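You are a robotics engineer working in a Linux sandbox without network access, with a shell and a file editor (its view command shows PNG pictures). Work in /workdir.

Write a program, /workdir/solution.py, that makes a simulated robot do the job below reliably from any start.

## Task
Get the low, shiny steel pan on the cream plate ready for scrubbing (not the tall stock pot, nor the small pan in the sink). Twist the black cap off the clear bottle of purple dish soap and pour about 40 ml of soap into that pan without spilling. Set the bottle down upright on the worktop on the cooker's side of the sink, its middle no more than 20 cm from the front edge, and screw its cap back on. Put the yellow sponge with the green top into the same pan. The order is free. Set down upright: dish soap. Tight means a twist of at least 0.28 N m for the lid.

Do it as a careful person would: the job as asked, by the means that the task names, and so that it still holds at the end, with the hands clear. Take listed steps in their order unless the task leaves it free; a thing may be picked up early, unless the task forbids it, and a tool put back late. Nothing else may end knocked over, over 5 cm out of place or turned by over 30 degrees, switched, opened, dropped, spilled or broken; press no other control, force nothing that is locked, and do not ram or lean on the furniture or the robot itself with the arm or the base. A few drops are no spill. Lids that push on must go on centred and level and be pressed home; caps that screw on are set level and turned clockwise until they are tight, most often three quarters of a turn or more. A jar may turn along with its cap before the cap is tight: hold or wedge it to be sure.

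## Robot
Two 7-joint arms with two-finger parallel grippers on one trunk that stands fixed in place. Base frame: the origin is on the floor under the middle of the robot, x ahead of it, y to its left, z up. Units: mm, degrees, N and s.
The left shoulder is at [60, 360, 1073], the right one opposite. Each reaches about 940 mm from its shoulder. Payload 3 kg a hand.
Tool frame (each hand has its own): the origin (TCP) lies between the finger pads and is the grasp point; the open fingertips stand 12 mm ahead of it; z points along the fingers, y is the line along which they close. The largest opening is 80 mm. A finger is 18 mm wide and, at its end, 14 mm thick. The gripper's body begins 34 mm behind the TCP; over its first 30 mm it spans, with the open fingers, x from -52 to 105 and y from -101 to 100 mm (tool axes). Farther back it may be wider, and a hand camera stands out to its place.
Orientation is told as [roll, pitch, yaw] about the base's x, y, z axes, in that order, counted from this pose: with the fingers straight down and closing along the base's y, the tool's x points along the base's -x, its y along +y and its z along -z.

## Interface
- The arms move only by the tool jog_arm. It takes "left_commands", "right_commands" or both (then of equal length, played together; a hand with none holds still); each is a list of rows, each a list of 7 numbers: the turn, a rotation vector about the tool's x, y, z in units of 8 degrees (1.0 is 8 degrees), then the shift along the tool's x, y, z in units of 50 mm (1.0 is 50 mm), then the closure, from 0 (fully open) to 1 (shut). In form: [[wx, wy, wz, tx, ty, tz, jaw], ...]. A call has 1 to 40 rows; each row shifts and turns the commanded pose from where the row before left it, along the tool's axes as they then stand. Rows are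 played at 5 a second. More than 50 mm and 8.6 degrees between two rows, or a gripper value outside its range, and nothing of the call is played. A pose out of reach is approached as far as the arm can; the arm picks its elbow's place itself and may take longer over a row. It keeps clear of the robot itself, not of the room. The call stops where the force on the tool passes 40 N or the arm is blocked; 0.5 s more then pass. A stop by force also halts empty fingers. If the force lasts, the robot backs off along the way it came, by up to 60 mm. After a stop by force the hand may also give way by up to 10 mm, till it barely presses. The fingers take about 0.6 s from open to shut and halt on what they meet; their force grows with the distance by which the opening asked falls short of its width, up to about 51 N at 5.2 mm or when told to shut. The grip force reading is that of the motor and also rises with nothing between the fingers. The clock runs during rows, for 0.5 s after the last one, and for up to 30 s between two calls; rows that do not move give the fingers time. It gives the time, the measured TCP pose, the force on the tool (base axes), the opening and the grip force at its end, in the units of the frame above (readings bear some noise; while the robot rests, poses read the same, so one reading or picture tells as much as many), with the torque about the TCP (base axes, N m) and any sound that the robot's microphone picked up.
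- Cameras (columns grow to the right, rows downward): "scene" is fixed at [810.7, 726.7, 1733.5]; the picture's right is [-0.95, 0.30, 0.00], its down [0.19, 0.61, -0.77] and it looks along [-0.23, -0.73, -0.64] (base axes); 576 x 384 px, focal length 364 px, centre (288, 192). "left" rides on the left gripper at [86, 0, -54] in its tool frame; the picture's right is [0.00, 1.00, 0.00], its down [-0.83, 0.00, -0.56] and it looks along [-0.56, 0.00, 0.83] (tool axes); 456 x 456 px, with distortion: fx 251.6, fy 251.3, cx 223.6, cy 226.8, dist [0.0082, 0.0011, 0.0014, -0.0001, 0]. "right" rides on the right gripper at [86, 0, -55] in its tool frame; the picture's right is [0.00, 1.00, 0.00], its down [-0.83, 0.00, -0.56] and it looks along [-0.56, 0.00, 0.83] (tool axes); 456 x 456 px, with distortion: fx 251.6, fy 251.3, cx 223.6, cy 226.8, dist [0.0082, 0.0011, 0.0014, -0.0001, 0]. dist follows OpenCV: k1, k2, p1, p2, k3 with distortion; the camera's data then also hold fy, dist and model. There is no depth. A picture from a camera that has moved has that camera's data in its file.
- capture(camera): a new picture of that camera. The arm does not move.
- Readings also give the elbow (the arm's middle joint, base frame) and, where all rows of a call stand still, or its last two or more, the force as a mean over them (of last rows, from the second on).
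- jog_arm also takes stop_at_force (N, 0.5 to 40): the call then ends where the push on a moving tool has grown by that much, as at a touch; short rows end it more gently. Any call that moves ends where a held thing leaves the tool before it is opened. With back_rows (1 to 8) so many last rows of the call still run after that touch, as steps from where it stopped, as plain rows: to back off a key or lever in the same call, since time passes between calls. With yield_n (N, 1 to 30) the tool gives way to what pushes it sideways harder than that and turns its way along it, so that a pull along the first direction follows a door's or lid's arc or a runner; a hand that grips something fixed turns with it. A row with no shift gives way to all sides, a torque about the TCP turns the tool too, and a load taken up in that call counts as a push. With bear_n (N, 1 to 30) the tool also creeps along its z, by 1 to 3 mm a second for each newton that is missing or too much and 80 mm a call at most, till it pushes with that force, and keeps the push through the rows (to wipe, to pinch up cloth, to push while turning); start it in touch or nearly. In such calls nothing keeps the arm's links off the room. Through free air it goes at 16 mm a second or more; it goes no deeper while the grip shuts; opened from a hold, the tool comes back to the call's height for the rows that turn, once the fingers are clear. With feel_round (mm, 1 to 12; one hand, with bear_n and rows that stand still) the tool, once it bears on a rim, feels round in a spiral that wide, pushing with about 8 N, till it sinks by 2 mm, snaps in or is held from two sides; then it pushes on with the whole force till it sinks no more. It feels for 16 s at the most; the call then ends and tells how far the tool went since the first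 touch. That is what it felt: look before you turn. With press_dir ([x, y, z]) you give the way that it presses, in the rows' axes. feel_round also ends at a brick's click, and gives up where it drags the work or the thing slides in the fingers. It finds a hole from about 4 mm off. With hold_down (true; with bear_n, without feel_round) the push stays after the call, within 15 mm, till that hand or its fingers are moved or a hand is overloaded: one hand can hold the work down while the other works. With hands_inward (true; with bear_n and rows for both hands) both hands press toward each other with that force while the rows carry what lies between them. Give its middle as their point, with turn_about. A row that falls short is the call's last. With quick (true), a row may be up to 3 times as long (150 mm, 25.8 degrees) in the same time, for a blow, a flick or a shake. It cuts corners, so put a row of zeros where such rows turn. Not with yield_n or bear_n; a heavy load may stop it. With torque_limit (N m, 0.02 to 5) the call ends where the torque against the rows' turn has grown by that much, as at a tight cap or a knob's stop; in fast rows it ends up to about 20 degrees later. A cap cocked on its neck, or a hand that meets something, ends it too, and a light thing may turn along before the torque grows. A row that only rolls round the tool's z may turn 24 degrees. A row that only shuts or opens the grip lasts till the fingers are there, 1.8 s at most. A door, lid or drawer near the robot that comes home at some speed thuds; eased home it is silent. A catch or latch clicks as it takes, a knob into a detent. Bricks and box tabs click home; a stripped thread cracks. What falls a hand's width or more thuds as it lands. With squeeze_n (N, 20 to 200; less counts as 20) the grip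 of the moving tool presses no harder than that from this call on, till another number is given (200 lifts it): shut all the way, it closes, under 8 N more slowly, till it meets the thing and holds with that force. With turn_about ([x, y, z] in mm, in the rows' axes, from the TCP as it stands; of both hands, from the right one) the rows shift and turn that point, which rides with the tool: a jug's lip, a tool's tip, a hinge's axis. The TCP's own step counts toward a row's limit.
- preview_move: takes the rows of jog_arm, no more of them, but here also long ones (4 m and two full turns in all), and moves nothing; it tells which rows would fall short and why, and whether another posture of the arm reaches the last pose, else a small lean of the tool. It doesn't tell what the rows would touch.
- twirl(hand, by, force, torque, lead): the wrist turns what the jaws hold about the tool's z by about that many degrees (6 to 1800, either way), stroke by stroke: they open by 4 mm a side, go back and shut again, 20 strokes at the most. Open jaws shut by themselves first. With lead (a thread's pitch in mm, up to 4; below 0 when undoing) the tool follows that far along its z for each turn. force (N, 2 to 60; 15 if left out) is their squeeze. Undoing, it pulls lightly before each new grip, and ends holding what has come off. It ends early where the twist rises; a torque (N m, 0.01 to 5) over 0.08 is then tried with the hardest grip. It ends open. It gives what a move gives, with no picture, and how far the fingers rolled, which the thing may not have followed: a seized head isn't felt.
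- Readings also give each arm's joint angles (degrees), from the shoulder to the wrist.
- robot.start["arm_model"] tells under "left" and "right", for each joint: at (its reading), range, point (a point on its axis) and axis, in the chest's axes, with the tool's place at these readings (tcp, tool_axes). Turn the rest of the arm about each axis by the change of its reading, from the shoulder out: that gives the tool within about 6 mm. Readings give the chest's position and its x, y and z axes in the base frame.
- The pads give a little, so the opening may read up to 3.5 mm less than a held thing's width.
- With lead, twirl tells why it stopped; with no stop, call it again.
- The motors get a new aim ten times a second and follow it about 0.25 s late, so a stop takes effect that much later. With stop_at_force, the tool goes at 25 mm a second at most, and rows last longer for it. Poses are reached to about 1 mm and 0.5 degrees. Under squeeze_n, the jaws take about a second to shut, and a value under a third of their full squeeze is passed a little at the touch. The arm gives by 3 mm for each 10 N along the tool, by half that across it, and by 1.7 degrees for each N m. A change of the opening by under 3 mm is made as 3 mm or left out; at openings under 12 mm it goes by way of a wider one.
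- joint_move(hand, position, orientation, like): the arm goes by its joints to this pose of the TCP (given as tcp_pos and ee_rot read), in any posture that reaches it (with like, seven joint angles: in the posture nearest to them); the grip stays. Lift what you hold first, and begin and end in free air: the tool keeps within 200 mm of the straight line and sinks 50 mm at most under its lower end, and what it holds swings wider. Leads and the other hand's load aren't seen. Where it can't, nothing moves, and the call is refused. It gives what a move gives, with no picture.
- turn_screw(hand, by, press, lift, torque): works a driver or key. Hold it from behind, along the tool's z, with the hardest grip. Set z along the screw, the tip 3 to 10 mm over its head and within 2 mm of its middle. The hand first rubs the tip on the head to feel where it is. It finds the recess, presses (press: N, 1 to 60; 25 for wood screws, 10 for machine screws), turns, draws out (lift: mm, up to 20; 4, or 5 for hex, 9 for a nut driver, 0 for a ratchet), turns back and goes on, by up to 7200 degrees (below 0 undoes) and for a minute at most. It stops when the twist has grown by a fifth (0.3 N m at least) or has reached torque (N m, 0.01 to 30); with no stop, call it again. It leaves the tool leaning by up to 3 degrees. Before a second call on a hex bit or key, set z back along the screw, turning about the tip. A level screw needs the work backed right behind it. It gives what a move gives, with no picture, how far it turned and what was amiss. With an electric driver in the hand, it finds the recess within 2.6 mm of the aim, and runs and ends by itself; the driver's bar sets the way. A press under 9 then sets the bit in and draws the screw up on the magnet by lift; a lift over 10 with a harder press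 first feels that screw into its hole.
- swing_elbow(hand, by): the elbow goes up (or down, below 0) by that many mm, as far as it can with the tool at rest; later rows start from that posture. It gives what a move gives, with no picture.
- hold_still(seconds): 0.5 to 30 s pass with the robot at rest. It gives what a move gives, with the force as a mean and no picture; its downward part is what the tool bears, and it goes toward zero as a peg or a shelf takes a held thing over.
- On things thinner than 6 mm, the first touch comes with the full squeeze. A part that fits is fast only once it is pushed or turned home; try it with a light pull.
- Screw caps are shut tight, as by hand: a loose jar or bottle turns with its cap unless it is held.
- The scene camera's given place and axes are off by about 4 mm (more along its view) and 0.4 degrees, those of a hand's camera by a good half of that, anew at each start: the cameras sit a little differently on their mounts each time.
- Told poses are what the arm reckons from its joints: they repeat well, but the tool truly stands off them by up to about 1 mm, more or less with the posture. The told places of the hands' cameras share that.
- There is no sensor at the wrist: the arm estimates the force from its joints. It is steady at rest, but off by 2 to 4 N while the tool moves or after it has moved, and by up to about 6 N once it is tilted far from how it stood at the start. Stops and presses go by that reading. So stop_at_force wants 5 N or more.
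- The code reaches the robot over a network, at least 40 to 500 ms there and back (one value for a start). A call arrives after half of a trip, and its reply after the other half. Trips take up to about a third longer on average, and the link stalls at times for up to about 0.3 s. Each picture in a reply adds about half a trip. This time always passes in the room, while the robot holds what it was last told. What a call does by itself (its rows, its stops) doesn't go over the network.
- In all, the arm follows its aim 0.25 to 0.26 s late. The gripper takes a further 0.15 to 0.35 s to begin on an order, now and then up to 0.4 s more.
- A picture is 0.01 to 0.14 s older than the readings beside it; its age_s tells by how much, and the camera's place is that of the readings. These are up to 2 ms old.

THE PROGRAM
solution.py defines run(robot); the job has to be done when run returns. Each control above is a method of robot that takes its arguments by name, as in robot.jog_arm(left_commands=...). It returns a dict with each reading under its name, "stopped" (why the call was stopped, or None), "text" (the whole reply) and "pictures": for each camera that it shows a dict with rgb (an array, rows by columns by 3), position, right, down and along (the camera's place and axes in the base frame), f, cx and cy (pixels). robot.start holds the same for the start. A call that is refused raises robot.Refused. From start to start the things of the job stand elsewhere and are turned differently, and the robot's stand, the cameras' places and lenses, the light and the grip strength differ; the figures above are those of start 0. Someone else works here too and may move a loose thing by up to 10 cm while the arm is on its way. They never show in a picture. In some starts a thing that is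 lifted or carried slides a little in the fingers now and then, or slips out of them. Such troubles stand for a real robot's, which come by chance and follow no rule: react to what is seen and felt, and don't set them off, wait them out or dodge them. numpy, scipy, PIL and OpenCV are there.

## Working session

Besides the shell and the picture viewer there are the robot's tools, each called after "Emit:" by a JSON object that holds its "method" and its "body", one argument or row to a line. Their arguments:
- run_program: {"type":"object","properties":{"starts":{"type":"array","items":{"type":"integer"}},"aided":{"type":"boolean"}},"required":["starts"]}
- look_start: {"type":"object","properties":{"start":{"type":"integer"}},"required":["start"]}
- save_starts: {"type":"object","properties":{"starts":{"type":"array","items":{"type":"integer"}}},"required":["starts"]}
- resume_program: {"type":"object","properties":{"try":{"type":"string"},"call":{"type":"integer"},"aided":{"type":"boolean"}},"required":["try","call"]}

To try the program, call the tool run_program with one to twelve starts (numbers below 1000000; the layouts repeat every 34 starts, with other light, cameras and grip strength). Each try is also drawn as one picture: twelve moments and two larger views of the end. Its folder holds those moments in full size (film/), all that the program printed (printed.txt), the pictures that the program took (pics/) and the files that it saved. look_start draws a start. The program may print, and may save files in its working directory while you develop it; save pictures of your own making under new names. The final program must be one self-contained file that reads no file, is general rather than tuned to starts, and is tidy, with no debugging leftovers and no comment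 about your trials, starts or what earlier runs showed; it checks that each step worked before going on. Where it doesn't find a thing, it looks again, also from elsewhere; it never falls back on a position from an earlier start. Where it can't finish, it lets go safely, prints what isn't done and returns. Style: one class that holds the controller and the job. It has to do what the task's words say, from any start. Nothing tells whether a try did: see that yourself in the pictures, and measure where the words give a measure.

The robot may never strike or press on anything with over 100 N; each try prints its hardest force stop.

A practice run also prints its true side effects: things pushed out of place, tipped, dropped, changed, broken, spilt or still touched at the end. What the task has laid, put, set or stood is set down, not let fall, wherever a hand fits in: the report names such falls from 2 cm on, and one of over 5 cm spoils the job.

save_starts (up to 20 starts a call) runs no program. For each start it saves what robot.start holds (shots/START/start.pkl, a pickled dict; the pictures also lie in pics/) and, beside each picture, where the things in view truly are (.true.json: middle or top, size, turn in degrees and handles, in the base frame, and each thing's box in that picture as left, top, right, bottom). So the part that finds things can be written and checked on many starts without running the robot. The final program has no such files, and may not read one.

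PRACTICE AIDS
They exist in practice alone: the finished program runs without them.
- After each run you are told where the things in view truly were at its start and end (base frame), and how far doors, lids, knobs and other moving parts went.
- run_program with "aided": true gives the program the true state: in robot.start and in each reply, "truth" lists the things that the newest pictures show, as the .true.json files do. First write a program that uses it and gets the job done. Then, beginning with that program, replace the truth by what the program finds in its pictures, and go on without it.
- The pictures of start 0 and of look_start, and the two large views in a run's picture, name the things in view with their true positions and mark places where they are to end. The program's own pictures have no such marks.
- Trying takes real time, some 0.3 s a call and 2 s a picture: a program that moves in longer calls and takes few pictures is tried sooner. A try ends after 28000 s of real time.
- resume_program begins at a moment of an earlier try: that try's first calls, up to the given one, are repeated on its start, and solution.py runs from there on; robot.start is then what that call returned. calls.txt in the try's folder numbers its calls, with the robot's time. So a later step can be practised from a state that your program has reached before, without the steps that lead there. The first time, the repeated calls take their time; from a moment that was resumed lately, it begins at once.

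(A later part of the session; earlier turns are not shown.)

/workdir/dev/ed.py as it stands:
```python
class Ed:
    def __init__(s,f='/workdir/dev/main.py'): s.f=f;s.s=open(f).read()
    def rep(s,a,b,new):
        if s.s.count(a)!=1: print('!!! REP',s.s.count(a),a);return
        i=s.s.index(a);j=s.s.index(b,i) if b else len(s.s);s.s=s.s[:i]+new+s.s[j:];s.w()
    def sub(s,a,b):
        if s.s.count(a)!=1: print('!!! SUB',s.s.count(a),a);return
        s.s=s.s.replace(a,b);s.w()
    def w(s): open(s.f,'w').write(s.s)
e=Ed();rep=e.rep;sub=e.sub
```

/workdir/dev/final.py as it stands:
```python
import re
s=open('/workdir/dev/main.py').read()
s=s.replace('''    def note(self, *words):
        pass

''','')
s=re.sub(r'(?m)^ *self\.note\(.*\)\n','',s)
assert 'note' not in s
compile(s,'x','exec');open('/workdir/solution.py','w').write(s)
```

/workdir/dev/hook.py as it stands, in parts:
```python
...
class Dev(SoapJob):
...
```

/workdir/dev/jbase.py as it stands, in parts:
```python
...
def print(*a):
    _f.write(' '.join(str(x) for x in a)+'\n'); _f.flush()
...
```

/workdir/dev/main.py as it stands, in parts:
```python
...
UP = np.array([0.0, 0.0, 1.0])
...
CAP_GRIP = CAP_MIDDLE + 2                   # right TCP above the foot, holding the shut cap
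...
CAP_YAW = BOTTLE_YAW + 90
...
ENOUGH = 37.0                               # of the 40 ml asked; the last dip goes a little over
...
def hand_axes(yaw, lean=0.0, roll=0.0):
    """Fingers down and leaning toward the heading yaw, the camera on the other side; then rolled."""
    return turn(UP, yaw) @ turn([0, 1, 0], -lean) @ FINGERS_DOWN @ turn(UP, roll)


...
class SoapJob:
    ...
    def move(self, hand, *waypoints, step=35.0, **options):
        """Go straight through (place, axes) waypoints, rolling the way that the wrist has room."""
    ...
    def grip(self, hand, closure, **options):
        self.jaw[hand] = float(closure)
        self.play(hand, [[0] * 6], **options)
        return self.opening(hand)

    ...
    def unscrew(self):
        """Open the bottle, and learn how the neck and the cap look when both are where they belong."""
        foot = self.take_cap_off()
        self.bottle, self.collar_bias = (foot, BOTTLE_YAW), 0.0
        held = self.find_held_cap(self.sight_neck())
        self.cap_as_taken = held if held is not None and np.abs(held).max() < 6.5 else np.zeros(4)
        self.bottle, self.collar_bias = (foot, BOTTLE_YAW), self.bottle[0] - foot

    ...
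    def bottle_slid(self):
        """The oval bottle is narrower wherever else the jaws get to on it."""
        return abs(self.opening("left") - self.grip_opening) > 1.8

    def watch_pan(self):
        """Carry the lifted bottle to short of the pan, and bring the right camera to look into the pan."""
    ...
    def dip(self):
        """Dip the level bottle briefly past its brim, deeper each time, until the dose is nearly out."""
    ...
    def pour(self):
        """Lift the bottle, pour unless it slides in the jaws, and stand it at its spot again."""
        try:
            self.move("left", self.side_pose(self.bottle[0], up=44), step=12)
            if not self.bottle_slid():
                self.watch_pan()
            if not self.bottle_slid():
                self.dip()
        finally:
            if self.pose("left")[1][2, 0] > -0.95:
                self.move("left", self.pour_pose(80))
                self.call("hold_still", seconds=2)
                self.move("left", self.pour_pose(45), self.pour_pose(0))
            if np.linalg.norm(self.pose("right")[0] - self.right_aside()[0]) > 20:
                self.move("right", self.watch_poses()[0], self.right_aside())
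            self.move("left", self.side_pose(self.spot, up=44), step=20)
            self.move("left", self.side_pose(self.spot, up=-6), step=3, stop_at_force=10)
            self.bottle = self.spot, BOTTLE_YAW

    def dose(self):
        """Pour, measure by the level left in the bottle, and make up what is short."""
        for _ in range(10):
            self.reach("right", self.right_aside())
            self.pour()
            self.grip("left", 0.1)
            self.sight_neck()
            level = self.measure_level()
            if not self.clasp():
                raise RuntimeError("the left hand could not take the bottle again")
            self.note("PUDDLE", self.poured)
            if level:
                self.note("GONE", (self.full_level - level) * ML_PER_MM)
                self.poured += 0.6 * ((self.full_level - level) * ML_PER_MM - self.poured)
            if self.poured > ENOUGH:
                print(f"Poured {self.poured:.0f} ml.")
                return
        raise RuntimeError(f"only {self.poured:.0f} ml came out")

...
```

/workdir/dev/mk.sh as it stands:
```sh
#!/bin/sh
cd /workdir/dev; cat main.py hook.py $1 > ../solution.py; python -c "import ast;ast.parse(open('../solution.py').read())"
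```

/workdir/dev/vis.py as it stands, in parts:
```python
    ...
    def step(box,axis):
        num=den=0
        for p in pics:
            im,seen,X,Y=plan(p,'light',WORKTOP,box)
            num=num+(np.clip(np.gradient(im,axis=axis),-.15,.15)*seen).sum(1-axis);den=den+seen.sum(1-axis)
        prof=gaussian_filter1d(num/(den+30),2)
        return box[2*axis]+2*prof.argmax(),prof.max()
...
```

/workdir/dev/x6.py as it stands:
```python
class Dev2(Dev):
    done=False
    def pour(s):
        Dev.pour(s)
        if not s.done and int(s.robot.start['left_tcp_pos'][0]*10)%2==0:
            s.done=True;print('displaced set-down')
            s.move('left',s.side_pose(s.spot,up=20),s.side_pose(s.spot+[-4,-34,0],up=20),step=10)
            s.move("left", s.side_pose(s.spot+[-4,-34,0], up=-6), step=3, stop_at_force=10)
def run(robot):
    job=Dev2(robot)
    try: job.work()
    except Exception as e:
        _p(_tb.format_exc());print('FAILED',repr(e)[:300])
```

Emit:
{"method": "run_program", "body": {
  "starts": [23482,33692,35729,36725],
  "aided": true
}}

```text
start 23482: the program ran to its end; ended at 274 s after 122 calls; force stops 0; side effects: none; picture: runs/042_start23482/film.png
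truly, at the start (base frame, mm): dish soap bottle middle [662.0, -177.0, 1051.0], turned -164.0 degrees; steel pan middle [895.0, 37.0, 956.0], turned -90.0 degrees; sink bench top [660.0, 80.0, 900.0], turned -90.0 degrees; sponge middle [612.0, 180.0, 916.0]; lid middle [662.0, -177.0, 1189.0], turned -164.0 degrees
truly, at the end (base frame, mm): dish soap bottle middle [629.0, -187.0, 1051.0], turned -78.0 degrees; steel pan middle [895.0, 37.0, 956.0], turned -90.0 degrees; sink bench top [660.0, 80.0, 900.0], turned -90.0 degrees; sponge middle [880.0, 40.0, 930.0]; lid middle [629.0, -187.0, 1189.0], turned -168.0 degrees; spoon middle [725.0, -10.0, 904.0], turned -70.0 degrees; stock pot middle [910.0, 328.0, 1047.0], turned -46.0 degrees; dinner plate middle [893.0, 34.0, 912.0], turned -90.0 degrees; dinner plate middle [895.0, 302.0, 919.0], turned -90.0 degrees; dinner plate middle [895.0, 302.0, 912.0], turned -90.0 degrees
truly, parts that move: cold tap turns from 0 (shut) to 90 (open) degrees: 0 at the start, 0 to 0 on the way, 0 at the end; tap spout turns from -70 (shut) to 70 (open) degrees: 22 at the start, 22 to 22 on the way, 22 at the end; pot cupboard door turns from 0 (shut) to 100 (open) degrees: 0 at the start, 0 to 0 on the way, 0 at the end
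Poured 42 ml.

start 33692: the program ran to its end; ended at 292 s after 137 calls; force stops 0; side effects: none; picture: runs/042_start33692/film.png
truly, at the start (base frame, mm): dish soap bottle middle [630.0, -180.0, 1051.0], turned -90.0 degrees; steel pan middle [845.0, 37.0, 956.0], turned -90.0 degrees; sink bench top [610.0, 80.0, 900.0], turned -90.0 degrees; sponge middle [564.0, 195.0, 916.0]; lid middle [630.0, -180.0, 1189.0], turned -90.0 degrees
truly, at the end (base frame, mm): dish soap bottle middle [587.0, -184.0, 1051.0], turned -74.0 degrees; steel pan middle [845.0, 37.0, 956.0], turned -90.0 degrees; sink bench top [610.0, 80.0, 900.0], turned -90.0 degrees; sponge middle [832.0, 42.0, 931.0]; lid middle [587.0, -184.0, 1190.0], turned -163.0 degrees; spoon middle [675.0, -10.0, 904.0], turned -70.0 degrees; stock pot middle [860.0, 328.0, 1047.0], turned -46.0 degrees; dinner plate middle [843.0, 34.0, 912.0], turned -90.0 degrees; dinner plate middle [845.0, 302.0, 919.0], turned -90.0 degrees; dinner plate middle [845.0, 302.0, 912.0], turned -90.0 degrees
truly, parts that move: cold tap turns from 0 (shut) to 90 (open) degrees: 0 at the start, 0 to 0 on the way, 0 at the end; tap spout turns from -70 (shut) to 70 (open) degrees: 22 at the start, 22 to 22 on the way, 22 at the end; sink window lock turns from 0 (shut) to 90 (open) degrees: 0 at the start, 0 to 0 on the way, 0 at the end
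Poured 38 ml.

start 35729: the program ran to its end; ended at 291 s after 123 calls; force stops 0; side effects: sponge was let fall 2 cm into its place; picture: runs/042_start35729/film.png
truly, at the start (base frame, mm): dish soap bottle middle [680.0, -180.0, 1051.0], turned -90.0 degrees; steel pan middle [895.0, 37.0, 956.0], turned -90.0 degrees; sink bench top [660.0, 80.0, 900.0], turned -90.0 degrees; sponge middle [609.0, 338.0, 916.0]; lid middle [680.0, -180.0, 1189.0], turned -90.0 degrees
truly, at the end (base frame, mm): dish soap bottle middle [641.0, -191.0, 1051.0], turned -71.0 degrees; steel pan middle [895.0, 37.0, 956.0], turned -90.0 degrees; sink bench top [660.0, 80.0, 900.0], turned -90.0 degrees; sponge middle [883.0, 32.0, 930.0]; lid middle [641.0, -191.0, 1190.0], turned -151.0 degrees; spoon middle [725.0, -10.0, 904.0], turned -70.0 degrees; stock pot middle [910.0, 328.0, 1047.0], turned -46.0 degrees; dinner plate middle [893.0, 34.0, 912.0], turned -90.0 degrees; dinner plate middle [895.0, 302.0, 919.0], turned -90.0 degrees; dinner plate middle [895.0, 302.0, 912.0], turned -90.0 degrees
truly, parts that move: cold tap turns from 0 (shut) to 90 (open) degrees: 0 at the start, 0 to 0 on the way, 0 at the end; tap spout turns from -70 (shut) to 70 (open) degrees: 22 at the start, 22 to 22 on the way, 22 at the end; sink window lock turns from 0 (shut) to 90 (open) degrees: 0 at the start, 0 to 0 on the way, 0 at the end
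Poured 41 ml.

start 36725: the program ran to its end; ended at 299 s after 141 calls; force stops 0; side effects: none; picture: runs/042_start36725/film.png
truly, at the start (base frame, mm): dish soap bottle middle [630.0, -180.0, 1051.0], turned -90.0 degrees; steel pan middle [845.0, 37.0, 956.0], turned -90.0 degrees; sink bench top [610.0, 80.0, 900.0], turned -90.0 degrees; sponge middle [546.0, 152.0, 916.0]; lid middle [630.0, -180.0, 1189.0], turned -90.0 degrees
truly, at the end (base frame, mm): dish soap bottle middle [583.0, -182.0, 1051.0], turned -76.0 degrees; steel pan middle [845.0, 37.0, 956.0], turned -90.0 degrees; sink bench top [610.0, 80.0, 900.0], turned -90.0 degrees; sponge middle [829.0, 41.0, 930.0]; lid middle [583.0, -182.0, 1189.0], turned -164.0 degrees; spoon middle [675.0, -10.0, 904.0], turned -70.0 degrees; stock pot middle [860.0, 328.0, 1047.0], turned -46.0 degrees; dinner plate middle [843.0, 34.0, 912.0], turned -90.0 degrees; dinner plate middle [845.0, 302.0, 919.0], turned -90.0 degrees; dinner plate middle [845.0, 302.0, 912.0], turned -90.0 degrees
truly, parts that move: cold tap turns from 0 (shut) to 90 (open) degrees: 0 at the start, 0 to 0 on the way, 0 at the end; tap spout turns from -70 (shut) to 70 (open) degrees: 22 at the start, 22 to 22 on the way, 22 at the end; sink window lock turns from 0 (shut) to 90 (open) degrees: 0 at the start, 0 to 0 on the way, 0 at the end; pot cupboard door turns from 0 (shut) to 100 (open) degrees: 0 at the start, 0 to 0 on the way, 0 at the end
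Poured 40 ml.
```

```bash
cd /workdir; for d in runs/042_*; do echo $d; grep -E "^ +(collar|proud|held cap|GONE|PUDDLE|mount)|seat_cap.*!!|twirl" $d/log.txt | sed 's/ F=.*q=\[[^]]*\]//' | cut -c1-150; grep -E "^ +cap " $d/log.txt | awk '{printf "%s ", $NF}'; echo; done; cd dev; sed -i "s/ and int(s.robot.start\['left_tcp_pos'\]\[0\]\*10)%2==0//" x6.py; sh mk.sh x6.py; cat x6.py | head -6
```

```text
runs/042_start23482
       mount [ 662.79 -177.45   -3.14   -3.67    3.28] [-0.    0.   -0.13  0.   -0.    0.13]
[33] take_cap_off twirl r t=90.8 p=[630.5, -188.4, 1199.7] r=[-0.6, 0.1, -154.0] !! it has come off its thread and is still held 
       collar [ 627.49 -190.33] 0.71
       held cap [ 2.13 -0.31 -2.3   1.06] 0.72 False
       collar [ 626.27 -188.87] 0.69
       PUDDLE 42.56
       GONE 41.29
       collar [ 626.8  -188.41] 0.70
       held cap [ 1.63 -0.04 -0.58  1.13] 0.72 0.39
[94] seat_cap jog_arm r t=199.8 p=[628.9, -187.6, 1194.2] r=[0.0, 0.0, 14.6] !! stopped in row 15 (right hand): the force on the tool changed by as mu
       proud [-0.15 -0.13  1.47]
[97] screw_on twirl r t=230.2 p=[629.6, -187.4, 1192.0] r=[-0.2, -0.5, -14.3] !! the twist at the wrist rose to the torque asked for 
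0.50 0.58 0.53 0.66 0.62 0.63 0.62 
runs/042_start33692
       mount [ 630.47 -180.82   -1.21    2.47    4.4 ] [-0.    0.    0.68  0.   -0.   -0.68]
[33] take_cap_off twirl r t=85.9 p=[586.4, -181.3, 1200.2] r=[0.0, -0.1, -154.4] !! it has come off its thread and is still held 
       collar [ 583.5  -183.16] 0.77
       held cap [ 0.52 -0.97  0.82  1.09] 0.74 False
       collar [ 582.1  -181.85] 0.78
       PUDDLE 0.00
       GONE -0.78
       collar [ 583.73 -186.12] 0.75
       PUDDLE 38.29
       GONE 38.40
       collar [ 583.74 -185.84] 0.78
       held cap [ 0.98 -0.58  0.53  0.97] 0.72 0.59
[109] seat_cap jog_arm r t=219.4 p=[586.8, -184.4, 1194.6] r=[0.0, -0.1, 14.8] !! stopped in row 15 (right hand): the force on the tool changed by as 
       proud [-0.43 -0.25  3.89]
[112] screw_on twirl r t=249.8 p=[586.7, -184.6, 1191.9] r=[0.4, 0.0, -13.8] !! the twist at the wrist rose to the torque asked for 
0.63 0.68 0.62 0.63 0.62 0.60 0.63 
runs/042_start35729
       mount [ 679.16 -179.31   -6.06   -1.17    2.91] [-0.    0.    0.43  0.   -0.   -0.43]
[33] take_cap_off twirl r t=92.8 p=[644.4, -187.3, 1199.4] r=[0.4, 0.3, -154.3] !! it has come off its thread and is still held 
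       collar [ 639.94 -188.92] 0.68
       held cap [ 3.73  0.47 -0.89  0.93] 0.71 False
       collar [ 637.15 -190.64] 0.66
       PUDDLE 40.58
       GONE 40.91
       collar [ 636.47 -190.99] 0.67
       held cap [ 2.6   1.27 -0.54  1.27] 0.72 0.66
[97] seat_cap jog_arm r t=215.5 p=[640.4, -189.5, 1193.8] r=[0.0, 0.1, 14.5] !! stopped in row 15 (right hand): the force on the tool changed by as mu
       proud [ 0.38 -0.16  2.8 ]
[98] screw_on twirl r t=243.3 p=[640.5, -189.7, 1191.0] r=[0.2, -0.2, -17.1] !! the twist at the wrist rose to the torque asked for 
0.59 0.65 0.59 0.65 0.65 0.63 0.65 
runs/042_start36725
       mount [ 630.21 -179.91   -1.03    3.39   -5.63] [-0.   -0.   -0.22  0.    0.    0.22]
[33] take_cap_off twirl r t=82.8 p=[582.4, -182.0, 1200.7] r=[-0.1, 0.0, -153.8] !! it has come off its thread and is still held 
       collar [ 579.78 -183.93] 0.75
       held cap [ 2.52 -0.28  0.59  1.58] 0.74 False
       collar [ 579.   -183.36] 0.73
       PUDDLE 37.48
       GONE 35.55
       collar [ 580.19 -182.73] 0.74
       PUDDLE 41.18
       GONE 38.80
       collar [ 580.64 -183.32] 0.75
       held cap [ 1.55 -0.28  0.67  1.25] 0.70 0.62
[115] seat_cap jog_arm r t=227.9 p=[583.5, -181.5, 1194.1] r=[-0.1, 0.1, 15.2] !! stopped in row 15 (right hand): the force on the tool changed by as 
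       proud [-0.31  0.18  3.1 ]
[116] screw_on twirl r t=255.6 p=[583.1, -181.1, 1191.3] r=[0.0, 0.4, -14.0] !! the twist at the wrist rose to the torque asked for 
0.59 0.69 0.61 0.69 0.66 0.65 0.66 
class Dev2(Dev):
    done=False
    def pour(s):
        Dev.pour(s)
        if not s.done:
            s.done=True;print('displaced set-down')
```

```bash
cd /workdir/dev; cat >> x6.py <<'E'
def _unscrew(s):
    Dev.unscrew(s)
    print('sunk cap')
    p=s.bottle[0]+CAP_GRIP*UP;a=hand_axes(CAP_YAW)
    s.move('right',(p+40*UP,a));s.move('right',(p+5*UP,a),step=3,stop_at_force=6)
    s.grip('right',.4);s.move('right',(p+18*UP,a),step=5);s.grip('right',1);s.move('right',(p+70*UP,a),step=8)
Dev2.unscrew=_unscrew
E
sh mk.sh x6.py
```

```text
(no output)
```

Emit:
{"method": "run_program", "body": {
  "starts": [37001,37002,37006],
  "aided": true
}}

```text
start 37001: the program ran to its end; ended at 286 s after 134 calls; force stops 0; side effects: none; picture: runs/043_start37001/film.png
truly, at the start (base frame, mm): dish soap bottle middle [680.0, -130.0, 1051.0], turned -90.0 degrees; steel pan middle [895.0, 87.0, 956.0], turned -90.0 degrees; sink bench top [660.0, 130.0, 900.0], turned -90.0 degrees; sponge middle [589.0, 117.0, 916.0]; lid middle [680.0, -130.0, 1189.0], turned -90.0 degrees
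truly, at the end (base frame, mm): dish soap bottle middle [623.0, -173.0, 1051.0], turned -75.0 degrees; steel pan middle [895.0, 87.0, 956.0], turned -90.0 degrees; sink bench top [660.0, 130.0, 900.0], turned -90.0 degrees; sponge middle [880.0, 91.0, 930.0]; lid middle [623.0, -173.0, 1190.0], turned -149.0 degrees; spoon middle [725.0, 40.0, 904.0], turned -70.0 degrees; stock pot middle [910.0, 378.0, 1047.0], turned -46.0 degrees; dinner plate middle [893.0, 84.0, 912.0], turned -90.0 degrees; dinner plate middle [895.0, 352.0, 919.0], turned -90.0 degrees; dinner plate middle [895.0, 352.0, 912.0], turned -90.0 degrees
truly, parts that move: cold tap turns from 0 (shut) to 90 (open) degrees: 0 at the start, 0 to 0 on the way, 0 at the end; tap spout turns from -70 (shut) to 70 (open) degrees: 22 at the start, 22 to 22 on the way, 22 at the end; sink window lock turns from 0 (shut) to 90 (open) degrees: 0 at the start, 0 to 0 on the way, 0 at the end
sunk cap
displaced set-down
Poured 40 ml.

start 37002: the program ran to its end; ended at 351 s after 157 calls; force stops 0; side effects: none; picture: runs/043_start37002/film.png
truly, at the start (base frame, mm): dish soap bottle middle [580.0, -130.0, 1051.0], turned -90.0 degrees; steel pan middle [795.0, 87.0, 956.0], turned -90.0 degrees; sink bench top [560.0, 130.0, 900.0], turned -90.0 degrees; sponge middle [495.0, 186.0, 916.0]; lid middle [580.0, -130.0, 1189.0], turned -90.0 degrees
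truly, at the end (base frame, mm): dish soap bottle middle [538.0, -138.0, 1051.0], turned -79.0 degrees; steel pan middle [795.0, 87.0, 956.0], turned -90.0 degrees; sink bench top [560.0, 130.0, 900.0], turned -90.0 degrees; sponge middle [788.0, 92.0, 931.0]; lid middle [538.0, -138.0, 1189.0], turned -169.0 degrees; spoon middle [625.0, 40.0, 904.0], turned -70.0 degrees; stock pot middle [810.0, 378.0, 1047.0], turned -46.0 degrees; dinner plate middle [793.0, 84.0, 912.0], turned -90.0 degrees; dinner plate middle [795.0, 352.0, 919.0], turned -90.0 degrees; dinner plate middle [795.0, 352.0, 912.0], turned -90.0 degrees
truly, parts that move: cold tap turns from 0 (shut) to 90 (open) degrees: 0 at the start, 0 to 0 on the way, 0 at the end
sunk cap
displaced set-down
Poured 43 ml.

start 37006: the program ran to its end; ended at 286 s after 130 calls; force stops 0; side effects: none; picture: runs/043_start37006/film.png
truly, at the start (base frame, mm): dish soap bottle middle [561.0, -146.0, 1051.0], turned -140.0 degrees; steel pan middle [795.0, 87.0, 956.0], turned -90.0 degrees; sink bench top [560.0, 130.0, 900.0], turned -90.0 degrees; sponge middle [512.0, 72.0, 916.0]; lid middle [561.0, -146.0, 1189.0], turned -140.0 degrees
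truly, at the end (base frame, mm): dish soap bottle middle [533.0, -172.0, 1051.0], turned -75.0 degrees; steel pan middle [795.0, 87.0, 956.0], turned -90.0 degrees; sink bench top [560.0, 130.0, 900.0], turned -90.0 degrees; sponge middle [781.0, 90.0, 930.0]; lid middle [533.0, -172.0, 1190.0], turned -175.0 degrees; spoon middle [625.0, 40.0, 904.0], turned -70.0 degrees; stock pot middle [810.0, 378.0, 1047.0], turned -46.0 degrees; dinner plate middle [793.0, 84.0, 912.0], turned -90.0 degrees; dinner plate middle [795.0, 352.0, 919.0], turned -90.0 degrees; dinner plate middle [795.0, 352.0, 912.0], turned -90.0 degrees
truly, parts that move: cold tap turns from 0 (shut) to 90 (open) degrees: 0 at the start, 0 to 0 on the way, 0 at the end
sunk cap
displaced set-down
Poured 38 ml.
```

```bash
cd /workdir/dev; python - <<'E'
from ed import *
sub('''        """Lift the bottle, pour unless it slides in the jaws, and stand it at its spot again."""''','''        """Lift the bottle, pour what is still short unless it slides in the jaws, and stand it at its spot."""''')
sub('''            if not self.bottle_slid():
                self.watch_pan()
            if not self.bottle_slid():
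                self.dip()
''','''            for step in (self.watch_pan, self.dip):
                if self.poured <= ENOUGH and not self.bottle_slid():
                    step()
''')
sub('''        """Pour, measure by the level left in the bottle, and make up what is short."""''','''        """Pour and measure by the level left, until the dose is out and the bottle stands at its spot."""''')
sub('''            if self.poured > ENOUGH:
                print(''','''            if self.poured > ENOUGH and np.linalg.norm(self.bottle[0] - self.spot) < 20:
                print(''')
sub('''f"only {self.poured:.0f} ml came out"''','''f"given up at {self.poured:.0f} ml"''')
E
sh mk.sh x6.py; sed -n '/def pour(self)/,/the sponge$/p' main.py
```

```text
    def pour(self):
        """Lift the bottle, pour what is still short unless it slides in the jaws, and stand it at its spot."""
        try:
            self.move("left", self.side_pose(self.bottle[0], up=44), step=12)
            for step in (self.watch_pan, self.dip):
                if self.poured <= ENOUGH and not self.bottle_slid():
                    step()
        finally:
            if self.pose("left")[1][2, 0] > -0.95:
                self.move("left", self.pour_pose(80))
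                self.call("hold_still", seconds=2)
                self.move("left", self.pour_pose(45), self.pour_pose(0))
            if np.linalg.norm(self.pose("right")[0] - self.right_aside()[0]) > 20:
                self.move("right", self.watch_poses()[0], self.right_aside())
            self.move("left", self.side_pose(self.spot, up=44), step=20)
            self.move("left", self.side_pose(self.spot, up=-6), step=3, stop_at_force=10)
            self.bottle = self.spot, BOTTLE_YAW

    def dose(self):
        """Pour and measure by the level left, until the dose is out and the bottle stands at its spot."""
        for _ in range(10):
            self.reach("right", self.right_aside())
            self.pour()
            self.grip("left", 0.1)
            self.sight_neck()
            level = self.measure_level()
            if not self.clasp():
                raise RuntimeError("the left hand could not take the bottle again")
            self.note("PUDDLE", self.poured)
            if level:
                self.note("GONE", (self.full_level - level) * ML_PER_MM)
                self.poured += 0.6 * ((self.full_level - level) * ML_PER_MM - self.poured)
            if self.poured > ENOUGH and np.linalg.norm(self.bottle[0] - self.spot) < 20:
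                print(f"Poured {self.poured:.0f} ml.")
                return
        raise RuntimeError(f"given up at {self.poured:.0f} ml")

    # ---------------------------------------------------------------- the sponge
```

Emit:
{"method": "run_program", "body": {
  "starts": [37035],
  "aided": true
}}

```text
start 37035: the program ran to its end; ended at 350 s after 142 calls; force stops 0; side effects: none; picture: runs/044_start37035/film.png
truly, at the start (base frame, mm): dish soap bottle middle [680.0, -130.0, 1051.0], turned -90.0 degrees; steel pan middle [895.0, 87.0, 956.0], turned -90.0 degrees; sink bench top [660.0, 130.0, 900.0], turned -90.0 degrees; sponge middle [589.0, 117.0, 916.0]; lid middle [680.0, -130.0, 1189.0], turned -90.0 degrees
truly, at the end (base frame, mm): dish soap bottle middle [628.0, -135.0, 1051.0], turned -72.0 degrees; steel pan middle [895.0, 87.0, 956.0], turned -90.0 degrees; sink bench top [660.0, 130.0, 900.0], turned -90.0 degrees; sponge middle [882.0, 89.0, 930.0]; lid middle [628.0, -135.0, 1190.0], turned -158.0 degrees; spoon middle [725.0, 40.0, 904.0], turned -70.0 degrees; stock pot middle [910.0, 378.0, 1047.0], turned -46.0 degrees; dinner plate middle [893.0, 84.0, 912.0], turned -90.0 degrees; dinner plate middle [895.0, 352.0, 919.0], turned -90.0 degrees; dinner plate middle [895.0, 352.0, 912.0], turned -90.0 degrees
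truly, parts that move: cold tap turns from 0 (shut) to 90 (open) degrees: 0 at the start, 0 to 0 on the way, 0 at the end
sunk cap
displaced set-down
Poured 37 ml.
```

```bash
cd /workdir/dev; python final.py; cp ../solution.py final_v2.py; awk 'length>120' ../solution.py; grep -c "note\|truth" ../solution.py; python -c "
print([34*(1500+37*i)+l for i,l in enumerate([22,25,17,4,14,28,2,30,20,27,24,11])])"
```

```text
0
[51022, 52283, 53533, 54778, 56046, 57318, 58550, 59836, 61084, 62349, 63604, 64849]
```

Emit:
{"method": "run_program", "body": {
  "starts": [51022,52283,53533,54778,56046,57318,58550,59836,61084,62349,63604,64849]
}}

```text
start 51022: the program ran to its end; ended at 314 s after 144 calls; force stops 0; side effects: none; picture: runs/045_start51022/film.png
truly, at the start (base frame, mm): dish soap bottle middle [662.0, -177.0, 1051.0], turned -164.0 degrees; steel pan middle [895.0, 37.0, 956.0], turned -90.0 degrees; sink bench top [660.0, 80.0, 900.0], turned -90.0 degrees; sponge middle [612.0, 180.0, 916.0]; lid middle [662.0, -177.0, 1189.0], turned -164.0 degrees
truly, at the end (base frame, mm): dish soap bottle middle [636.0, -192.0, 1051.0], turned -73.0 degrees; steel pan middle [895.0, 37.0, 956.0], turned -90.0 degrees; sink bench top [660.0, 80.0, 900.0], turned -90.0 degrees; sponge middle [887.0, 43.0, 931.0]; lid middle [636.0, -192.0, 1189.0], turned -166.0 degrees; spoon middle [725.0, -10.0, 904.0], turned -70.0 degrees; stock pot middle [910.0, 328.0, 1047.0], turned -46.0 degrees; dinner plate middle [893.0, 34.0, 912.0], turned -90.0 degrees; dinner plate middle [895.0, 302.0, 919.0], turned -90.0 degrees; dinner plate middle [895.0, 302.0, 912.0], turned -90.0 degrees
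truly, parts that move: cold tap turns from 0 (shut) to 90 (open) degrees: 0 at the start, 0 to 0 on the way, 0 at the end; sink window lock turns from 0 (shut) to 90 (open) degrees: 0 at the start, 0 to 0 on the way, 0 at the end; pot cupboard door turns from 0 (shut) to 100 (open) degrees: 0 at the start, 0 to 0 on the way, 0 at the end
Poured 38 ml.

start 52283: the program ran to its end; ended at 312 s after 141 calls; force stops 0; side effects: none; picture: runs/045_start52283/film.png
truly, at the start (base frame, mm): dish soap bottle middle [611.0, -188.0, 1051.0], turned -15.0 degrees; steel pan middle [845.0, 37.0, 956.0], turned -90.0 degrees; sink bench top [610.0, 80.0, 900.0], turned -90.0 degrees; sponge middle [566.0, 309.0, 916.0]; lid middle [611.0, -188.0, 1189.0], turned -15.0 degrees
truly, at the end (base frame, mm): dish soap bottle middle [585.0, -187.0, 1051.0], turned -74.0 degrees; steel pan middle [845.0, 37.0, 956.0], turned -90.0 degrees; sink bench top [610.0, 80.0, 900.0], turned -90.0 degrees; sponge middle [830.0, 48.0, 931.0]; lid middle [585.0, -187.0, 1189.0], turned -163.0 degrees; spoon middle [675.0, -10.0, 904.0], turned -70.0 degrees; stock pot middle [860.0, 328.0, 1047.0], turned -46.0 degrees; dinner plate middle [843.0, 34.0, 912.0], turned -90.0 degrees; dinner plate middle [845.0, 302.0, 919.0], turned -90.0 degrees; dinner plate middle [845.0, 302.0, 912.0], turned -90.0 degrees
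truly, parts that move: cold tap turns from 0 (shut) to 90 (open) degrees: 0 at the start, 0 to 0 on the way, 0 at the end; tap spout turns from -70 (shut) to 70 (open) degrees: 22 at the start, 22 to 22 on the way, 22 at the end; sink window lock turns from 0 (shut) to 90 (open) degrees: 0 at the start, 0 to 0 on the way, 0 at the end; back right ring dial turns from 0 (shut) to 210 (open) degrees: 0 at the start, 0 to 0 on the way, 0 at the end
Poured 41 ml.

start 53533: the program ran to its end; ended at 271 s after 125 calls; force stops 0; side effects: none; picture: runs/045_start53533/film.png
truly, at the start (base frame, mm): dish soap bottle middle [664.0, -257.0, 1051.0], turned 0.0 degrees; steel pan middle [895.0, -13.0, 956.0], turned -90.0 degrees; sink bench top [660.0, 30.0, 900.0], turned -90.0 degrees; sponge middle [588.0, 183.0, 916.0]; lid middle [664.0, -257.0, 1189.0], turned 0.0 degrees
truly, at the end (base frame, mm): dish soap bottle middle [632.0, -235.0, 1051.0], turned -77.0 degrees; steel pan middle [895.0, -13.0, 956.0], turned -90.0 degrees; sink bench top [660.0, 30.0, 900.0], turned -90.0 degrees; sponge middle [885.0, -12.0, 930.0]; lid middle [632.0, -235.0, 1190.0], turned -158.0 degrees; spoon middle [725.0, -60.0, 904.0], turned -70.0 degrees; stock pot middle [910.0, 278.0, 1047.0], turned -46.0 degrees; dinner plate middle [893.0, -16.0, 912.0], turned -90.0 degrees; dinner plate middle [895.0, 252.0, 919.0], turned -90.0 degrees; dinner plate middle [895.0, 252.0, 912.0], turned -90.0 degrees
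truly, parts that move: cold tap turns from 0 (shut) to 90 (open) degrees: 0 at the start, 0 to 0 on the way, 0 at the end; tap spout turns from -70 (shut) to 70 (open) degrees: 22 at the start, 22 to 22 on the way, 22 at the end; sink window lock turns from 0 (shut) to 90 (open) degrees: 0 at the start, 0 to 0 on the way, 0 at the end
Poured 41 ml.

start 54778: the program ran to its end; ended at 297 s after 123 calls; force stops 0; side effects: none; picture: runs/045_start54778/film.png
truly, at the start (base frame, mm): dish soap bottle middle [614.0, -132.0, 1051.0], turned -1.0 degrees; steel pan middle [845.0, 87.0, 956.0], turned -90.0 degrees; sink bench top [610.0, 130.0, 900.0], turned -90.0 degrees; sponge middle [547.0, 396.0, 916.0]; lid middle [614.0, -132.0, 1189.0], turned -1.0 degrees
truly, at the end (base frame, mm): dish soap bottle middle [585.0, -137.0, 1051.0], turned -75.0 degrees; steel pan middle [845.0, 87.0, 956.0], turned -90.0 degrees; sink bench top [610.0, 130.0, 900.0], turned -90.0 degrees; sponge middle [823.0, 88.0, 930.0]; lid middle [585.0, -137.0, 1189.0], turned -164.0 degrees; spoon middle [675.0, 40.0, 904.0], turned -70.0 degrees; stock pot middle [860.0, 378.0, 1047.0], turned -46.0 degrees; dinner plate middle [843.0, 84.0, 912.0], turned -90.0 degrees; dinner plate middle [845.0, 352.0, 919.0], turned -90.0 degrees; dinner plate middle [845.0, 352.0, 912.0], turned -90.0 degrees
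truly, parts that move: cold tap turns from 0 (shut) to 90 (open) degrees: 0 at the start, 0 to 0 on the way, 0 at the end; tap spout turns from -70 (shut) to 70 (open) degrees: 22 at the start, 22 to 22 on the way, 22 at the end; sink window lock turns from 0 (shut) to 90 (open) degrees: 0 at the start, 0 to 0 on the way, 0 at the end; back right ring dial turns from 0 (shut) to 210 (open) degrees: 0 at the start, 0 to 0 on the way, 0 at the end
Poured 41 ml.

start 56046: the program ran to its end; ended at 268 s after 128 calls; force stops 0; side effects: none; picture: runs/045_start56046/film.png
truly, at the start (base frame, mm): dish soap bottle middle [561.0, -146.0, 1051.0], turned -140.0 degrees; steel pan middle [795.0, 87.0, 956.0], turned -90.0 degrees; sink bench top [560.0, 130.0, 900.0], turned -90.0 degrees; sponge middle [512.0, 72.0, 916.0]; lid middle [561.0, -146.0, 1189.0], turned -140.0 degrees
truly, at the end (base frame, mm): dish soap bottle middle [537.0, -133.0, 1051.0], turned -75.0 degrees; steel pan middle [795.0, 87.0, 956.0], turned -90.0 degrees; sink bench top [560.0, 130.0, 900.0], turned -90.0 degrees; sponge middle [776.0, 91.0, 930.0]; lid middle [537.0, -133.0, 1190.0], turned -159.0 degrees; spoon middle [625.0, 40.0, 904.0], turned -70.0 degrees; stock pot middle [810.0, 378.0, 1047.0], turned -46.0 degrees; dinner plate middle [793.0, 84.0, 912.0], turned -90.0 degrees; dinner plate middle [795.0, 352.0, 919.0], turned -90.0 degrees; dinner plate middle [795.0, 352.0, 912.0], turned -90.0 degrees
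truly, parts that move: cold tap turns from 0 (shut) to 90 (open) degrees: 0 at the start, 0 to 0 on the way, 0 at the end; tap spout turns from -70 (shut) to 70 (open) degrees: 22 at the start, 22 to 22 on the way, 22 at the end
Poured 41 ml.

start 57318: the program ran to its end; ended at 269 s after 128 calls; force stops 0; side effects: none; picture: runs/045_start57318/film.png
truly, at the start (base frame, mm): dish soap bottle middle [571.0, -267.0, 1051.0], turned -120.0 degrees; steel pan middle [795.0, -13.0, 956.0], turned -90.0 degrees; sink bench top [560.0, 30.0, 900.0], turned -90.0 degrees; sponge middle [501.0, 182.0, 916.0]; lid middle [571.0, -267.0, 1189.0], turned -120.0 degrees
truly, at the end (base frame, mm): dish soap bottle middle [533.0, -236.0, 1051.0], turned -76.0 degrees; steel pan middle [795.0, -13.0, 956.0], turned -90.0 degrees; sink bench top [560.0, 30.0, 900.0], turned -90.0 degrees; sponge middle [784.0, -8.0, 931.0]; lid middle [533.0, -236.0, 1190.0], turned -163.0 degrees; stock pot middle [810.0, 278.0, 1047.0], turned -46.0 degrees; spoon middle [625.0, -60.0, 904.0], turned -70.0 degrees; dinner plate middle [793.0, -16.0, 912.0], turned -90.0 degrees; dinner plate middle [795.0, 252.0, 919.0], turned -90.0 degrees; dinner plate middle [795.0, 252.0, 912.0], turned -90.0 degrees
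truly, parts that move: cold tap turns from 0 (shut) to 90 (open) degrees: 0 at the start, 0 to 0 on the way, 0 at the end; tap spout turns from -70 (shut) to 70 (open) degrees: 22 at the start, 22 to 22 on the way, 22 at the end; sink window lock turns from 0 (shut) to 90 (open) degrees: 0 at the start, 0 to 0 on the way, 0 at the end
Poured 40 ml.

start 58550: the program ran to its end; ended at 258 s after 116 calls; force stops 0; side effects: sponge was let fall 2 cm into its place; picture: runs/045_start58550/film.png
truly, at the start (base frame, mm): dish soap bottle middle [663.0, -253.0, 1051.0], turned 52.0 degrees; steel pan middle [895.0, -13.0, 956.0], turned -90.0 degrees; sink bench top [660.0, 30.0, 900.0], turned -90.0 degrees; sponge middle [588.0, 119.0, 916.0]; lid middle [663.0, -253.0, 1189.0], turned 52.0 degrees
truly, at the end (base frame, mm): dish soap bottle middle [632.0, -238.0, 1051.0], turned 105.0 degrees; steel pan middle [895.0, -13.0, 956.0], turned -90.0 degrees; sink bench top [660.0, 30.0, 900.0], turned -90.0 degrees; sponge middle [892.0, -13.0, 931.0]; lid middle [632.0, -238.0, 1190.0], turned 19.0 degrees; spoon middle [725.0, -60.0, 904.0], turned -70.0 degrees; stock pot middle [910.0, 278.0, 1047.0], turned -46.0 degrees; dinner plate middle [893.0, -16.0, 912.0], turned -90.0 degrees; dinner plate middle [895.0, 252.0, 919.0], turned -90.0 degrees; dinner plate middle [895.0, 252.0, 912.0], turned -90.0 degrees
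truly, parts that move: cold tap turns from 0 (shut) to 90 (open) degrees: 0 at the start, 0 to 0 on the way, 0 at the end
Poured 39 ml.

start 59836: the program ran to its end; ended at 282 s after 120 calls; force stops 0; side effects: sponge was let fall 2 cm into its place; picture: runs/045_start59836/film.png
truly, at the start (base frame, mm): dish soap bottle middle [621.0, -264.0, 1051.0], turned 66.0 degrees; steel pan middle [845.0, -13.0, 956.0], turned -90.0 degrees; sink bench top [610.0, 30.0, 900.0], turned -90.0 degrees; sponge middle [542.0, 174.0, 916.0]; lid middle [621.0, -264.0, 1189.0], turned 66.0 degrees
truly, at the end (base frame, mm): dish soap bottle middle [585.0, -232.0, 1051.0], turned 105.0 degrees; steel pan middle [845.0, -13.0, 956.0], turned -90.0 degrees; sink bench top [610.0, 30.0, 900.0], turned -90.0 degrees; sponge middle [828.0, -8.0, 930.0]; lid middle [585.0, -232.0, 1190.0], turned 22.0 degrees; stock pot middle [860.0, 278.0, 1047.0], turned -46.0 degrees; spoon middle [675.0, -60.0, 904.0], turned -70.0 degrees; dinner plate middle [843.0, -16.0, 912.0], turned -90.0 degrees; dinner plate middle [845.0, 252.0, 919.0], turned -90.0 degrees; dinner plate middle [845.0, 252.0, 912.0], turned -90.0 degrees
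truly, parts that move: cold tap turns from 0 (shut) to 90 (open) degrees: 0 at the start, 0 to 0 on the way, 0 at the end; tap spout turns from -70 (shut) to 70 (open) degrees: 22 at the start, 22 to 22 on the way, 22 at the end; sink window lock turns from 0 (shut) to 90 (open) degrees: 0 at the start, 0 to 0 on the way, 0 at the end
Poured 38 ml.

start 61084: the program ran to its end; ended at 442 s after 193 calls; force stops 0; side effects: sponge was let fall 2 cm into its place; picture: runs/045_start61084/film.png
truly, at the start (base frame, mm): dish soap bottle middle [622.0, -272.0, 1051.0], turned 78.0 degrees; steel pan middle [845.0, -13.0, 956.0], turned -90.0 degrees; sink bench top [610.0, 30.0, 900.0], turned -90.0 degrees; sponge middle [534.0, 185.0, 916.0]; lid middle [622.0, -272.0, 1189.0], turned 78.0 degrees
truly, at the end (base frame, mm): dish soap bottle middle [581.0, -234.0, 1051.0], turned 105.0 degrees; steel pan middle [845.0, -13.0, 956.0], turned -90.0 degrees; sink bench top [610.0, 30.0, 900.0], turned -90.0 degrees; sponge middle [839.0, -8.0, 931.0]; lid middle [581.0, -234.0, 1190.0], turned 19.0 degrees; stock pot middle [860.0, 278.0, 1047.0], turned -46.0 degrees; spoon middle [675.0, -60.0, 904.0], turned -70.0 degrees; dinner plate middle [843.0, -16.0, 912.0], turned -90.0 degrees; dinner plate middle [845.0, 252.0, 919.0], turned -90.0 degrees; dinner plate middle [845.0, 252.0, 912.0], turned -90.0 degrees
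truly, parts that move: cold tap turns from 0 (shut) to 90 (open) degrees: 0 at the start, 0 to 0 on the way, 0 at the end
Poured 41 ml.

start 62349: the program ran to its end; ended at 290 s after 125 calls; force stops 0; side effects: none; picture: runs/045_start62349/film.png
truly, at the start (base frame, mm): dish soap bottle middle [561.0, -179.0, 1051.0], turned -66.0 degrees; steel pan middle [795.0, 37.0, 956.0], turned -90.0 degrees; sink bench top [560.0, 80.0, 900.0], turned -90.0 degrees; sponge middle [492.0, 131.0, 916.0]; lid middle [561.0, -179.0, 1189.0], turned -66.0 degrees
truly, at the end (base frame, mm): dish soap bottle middle [534.0, -184.0, 1051.0], turned -72.0 degrees; steel pan middle [795.0, 37.0, 956.0], turned -90.0 degrees; sink bench top [560.0, 80.0, 900.0], turned -90.0 degrees; sponge middle [779.0, 43.0, 930.0]; lid middle [534.0, -184.0, 1190.0], turned -156.0 degrees; spoon middle [625.0, -10.0, 904.0], turned -70.0 degrees; stock pot middle [810.0, 328.0, 1047.0], turned -46.0 degrees; dinner plate middle [793.0, 34.0, 912.0], turned -90.0 degrees; dinner plate middle [795.0, 302.0, 919.0], turned -90.0 degrees; dinner plate middle [795.0, 302.0, 912.0], turned -90.0 degrees
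truly, parts that move: cold tap turns from 0 (shut) to 90 (open) degrees: 0 at the start, 0 to 0 on the way, 0 at the end
Poured 39 ml.

start 63604: the program ran to its end; ended at 300 s after 119 calls; force stops 0; side effects: sponge was let fall 2 cm into its place; picture: runs/045_start63604/film.png
truly, at the start (base frame, mm): dish soap bottle middle [575.0, -209.0, 1051.0], turned 84.0 degrees; steel pan middle [795.0, 37.0, 956.0], turned -90.0 degrees; sink bench top [560.0, 80.0, 900.0], turned -90.0 degrees; sponge middle [499.0, 303.0, 916.0]; lid middle [575.0, -209.0, 1189.0], turned 84.0 degrees
truly, at the end (base frame, mm): dish soap bottle middle [539.0, -184.0, 1051.0], turned 105.0 degrees; steel pan middle [795.0, 37.0, 956.0], turned -90.0 degrees; sink bench top [560.0, 80.0, 900.0], turned -90.0 degrees; sponge middle [783.0, 44.0, 931.0]; lid middle [539.0, -184.0, 1190.0], turned 18.0 degrees; spoon middle [625.0, -10.0, 904.0], turned -70.0 degrees; stock pot middle [810.0, 328.0, 1047.0], turned -46.0 degrees; dinner plate middle [793.0, 34.0, 912.0], turned -90.0 degrees; dinner plate middle [795.0, 302.0, 919.0], turned -90.0 degrees; dinner plate middle [795.0, 302.0, 912.0], turned -90.0 degrees
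truly, parts that move: cold tap turns from 0 (shut) to 90 (open) degrees: 0 at the start, 0 to 0 on the way, 0 at the end; tap spout turns from -70 (shut) to 70 (open) degrees: 22 at the start, 22 to 22 on the way, 22 at the end; sink window lock turns from 0 (shut) to 90 (open) degrees: 0 at the start, 0 to 0 on the way, 0 at the end
Poured 41 ml.

start 64849: the program ran to its end; ended at 290 s after 122 calls; force stops 0; side effects: none; picture: runs/045_start64849/film.png
truly, at the start (base frame, mm): dish soap bottle middle [626.0, -149.0, 1051.0], turned 86.0 degrees; steel pan middle [845.0, 87.0, 956.0], turned -90.0 degrees; sink bench top [610.0, 130.0, 900.0], turned -90.0 degrees; sponge middle [541.0, 224.0, 916.0]; lid middle [626.0, -149.0, 1189.0], turned 86.0 degrees
truly, at the end (base frame, mm): dish soap bottle middle [592.0, -132.0, 1051.0], turned 106.0 degrees; steel pan middle [845.0, 87.0, 956.0], turned -90.0 degrees; sink bench top [610.0, 130.0, 900.0], turned -90.0 degrees; sponge middle [831.0, 92.0, 930.0]; lid middle [592.0, -132.0, 1190.0], turned 10.0 degrees; spoon middle [675.0, 40.0, 904.0], turned -70.0 degrees; stock pot middle [860.0, 378.0, 1047.0], turned -46.0 degrees; dinner plate middle [843.0, 84.0, 912.0], turned -90.0 degrees; dinner plate middle [845.0, 352.0, 919.0], turned -90.0 degrees; dinner plate middle [845.0, 352.0, 912.0], turned -90.0 degrees
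truly, parts that move: cold tap turns from 0 (shut) to 90 (open) degrees: 0 at the start, 0 to 0 on the way, 0 at the end; tap spout turns from -70 (shut) to 70 (open) degrees: 22 at the start, 22 to 22 on the way, 22 at the end; sink window lock turns from 0 (shut) to 90 (open) degrees: 0 at the start, 0 to 0 on the way, 0 at the end
Poured 38 ml.
```

```bash
cd /workdir && cmp solution.py dev/final_v2.py && echo same && python dev/verify.py 045 2>&1 | tail -60 && wc -l solution.py
```

```text
same
start51022 [47.3 44.9 38.1] ml 41.7 Poured 38 ml.
start52283 [53.9 46.  45.3] ml 39.3 Poured 41 ml.
start53533 [44. 35.] ml 40.8 Poured 41 ml.
start54778 [52.3 43.1] ml 41.7 Poured 41 ml.
start56046 [53.  44.8] ml 37.0 Poured 41 ml.
start57318 [41.2 32.3] ml 40.3 Poured 40 ml.
start58550 [50.9 42. ] ml 40.4 Poured 39 ml.
start59836 [52.4 44.2] ml 37.4 Poured 38 ml.
start61084 [49.5 49.4 49.3 47.2 41.6 40.6] ml 40.4 Poured 41 ml.
start62349 [41.4 32.6] ml 39.5 Poured 39 ml.
start63604 [52.1 42.9] ml 41.6 Poured 41 ml.
start64849 [43.8 35.5] ml 37.3 Poured 38 ml.
851 solution.py
```

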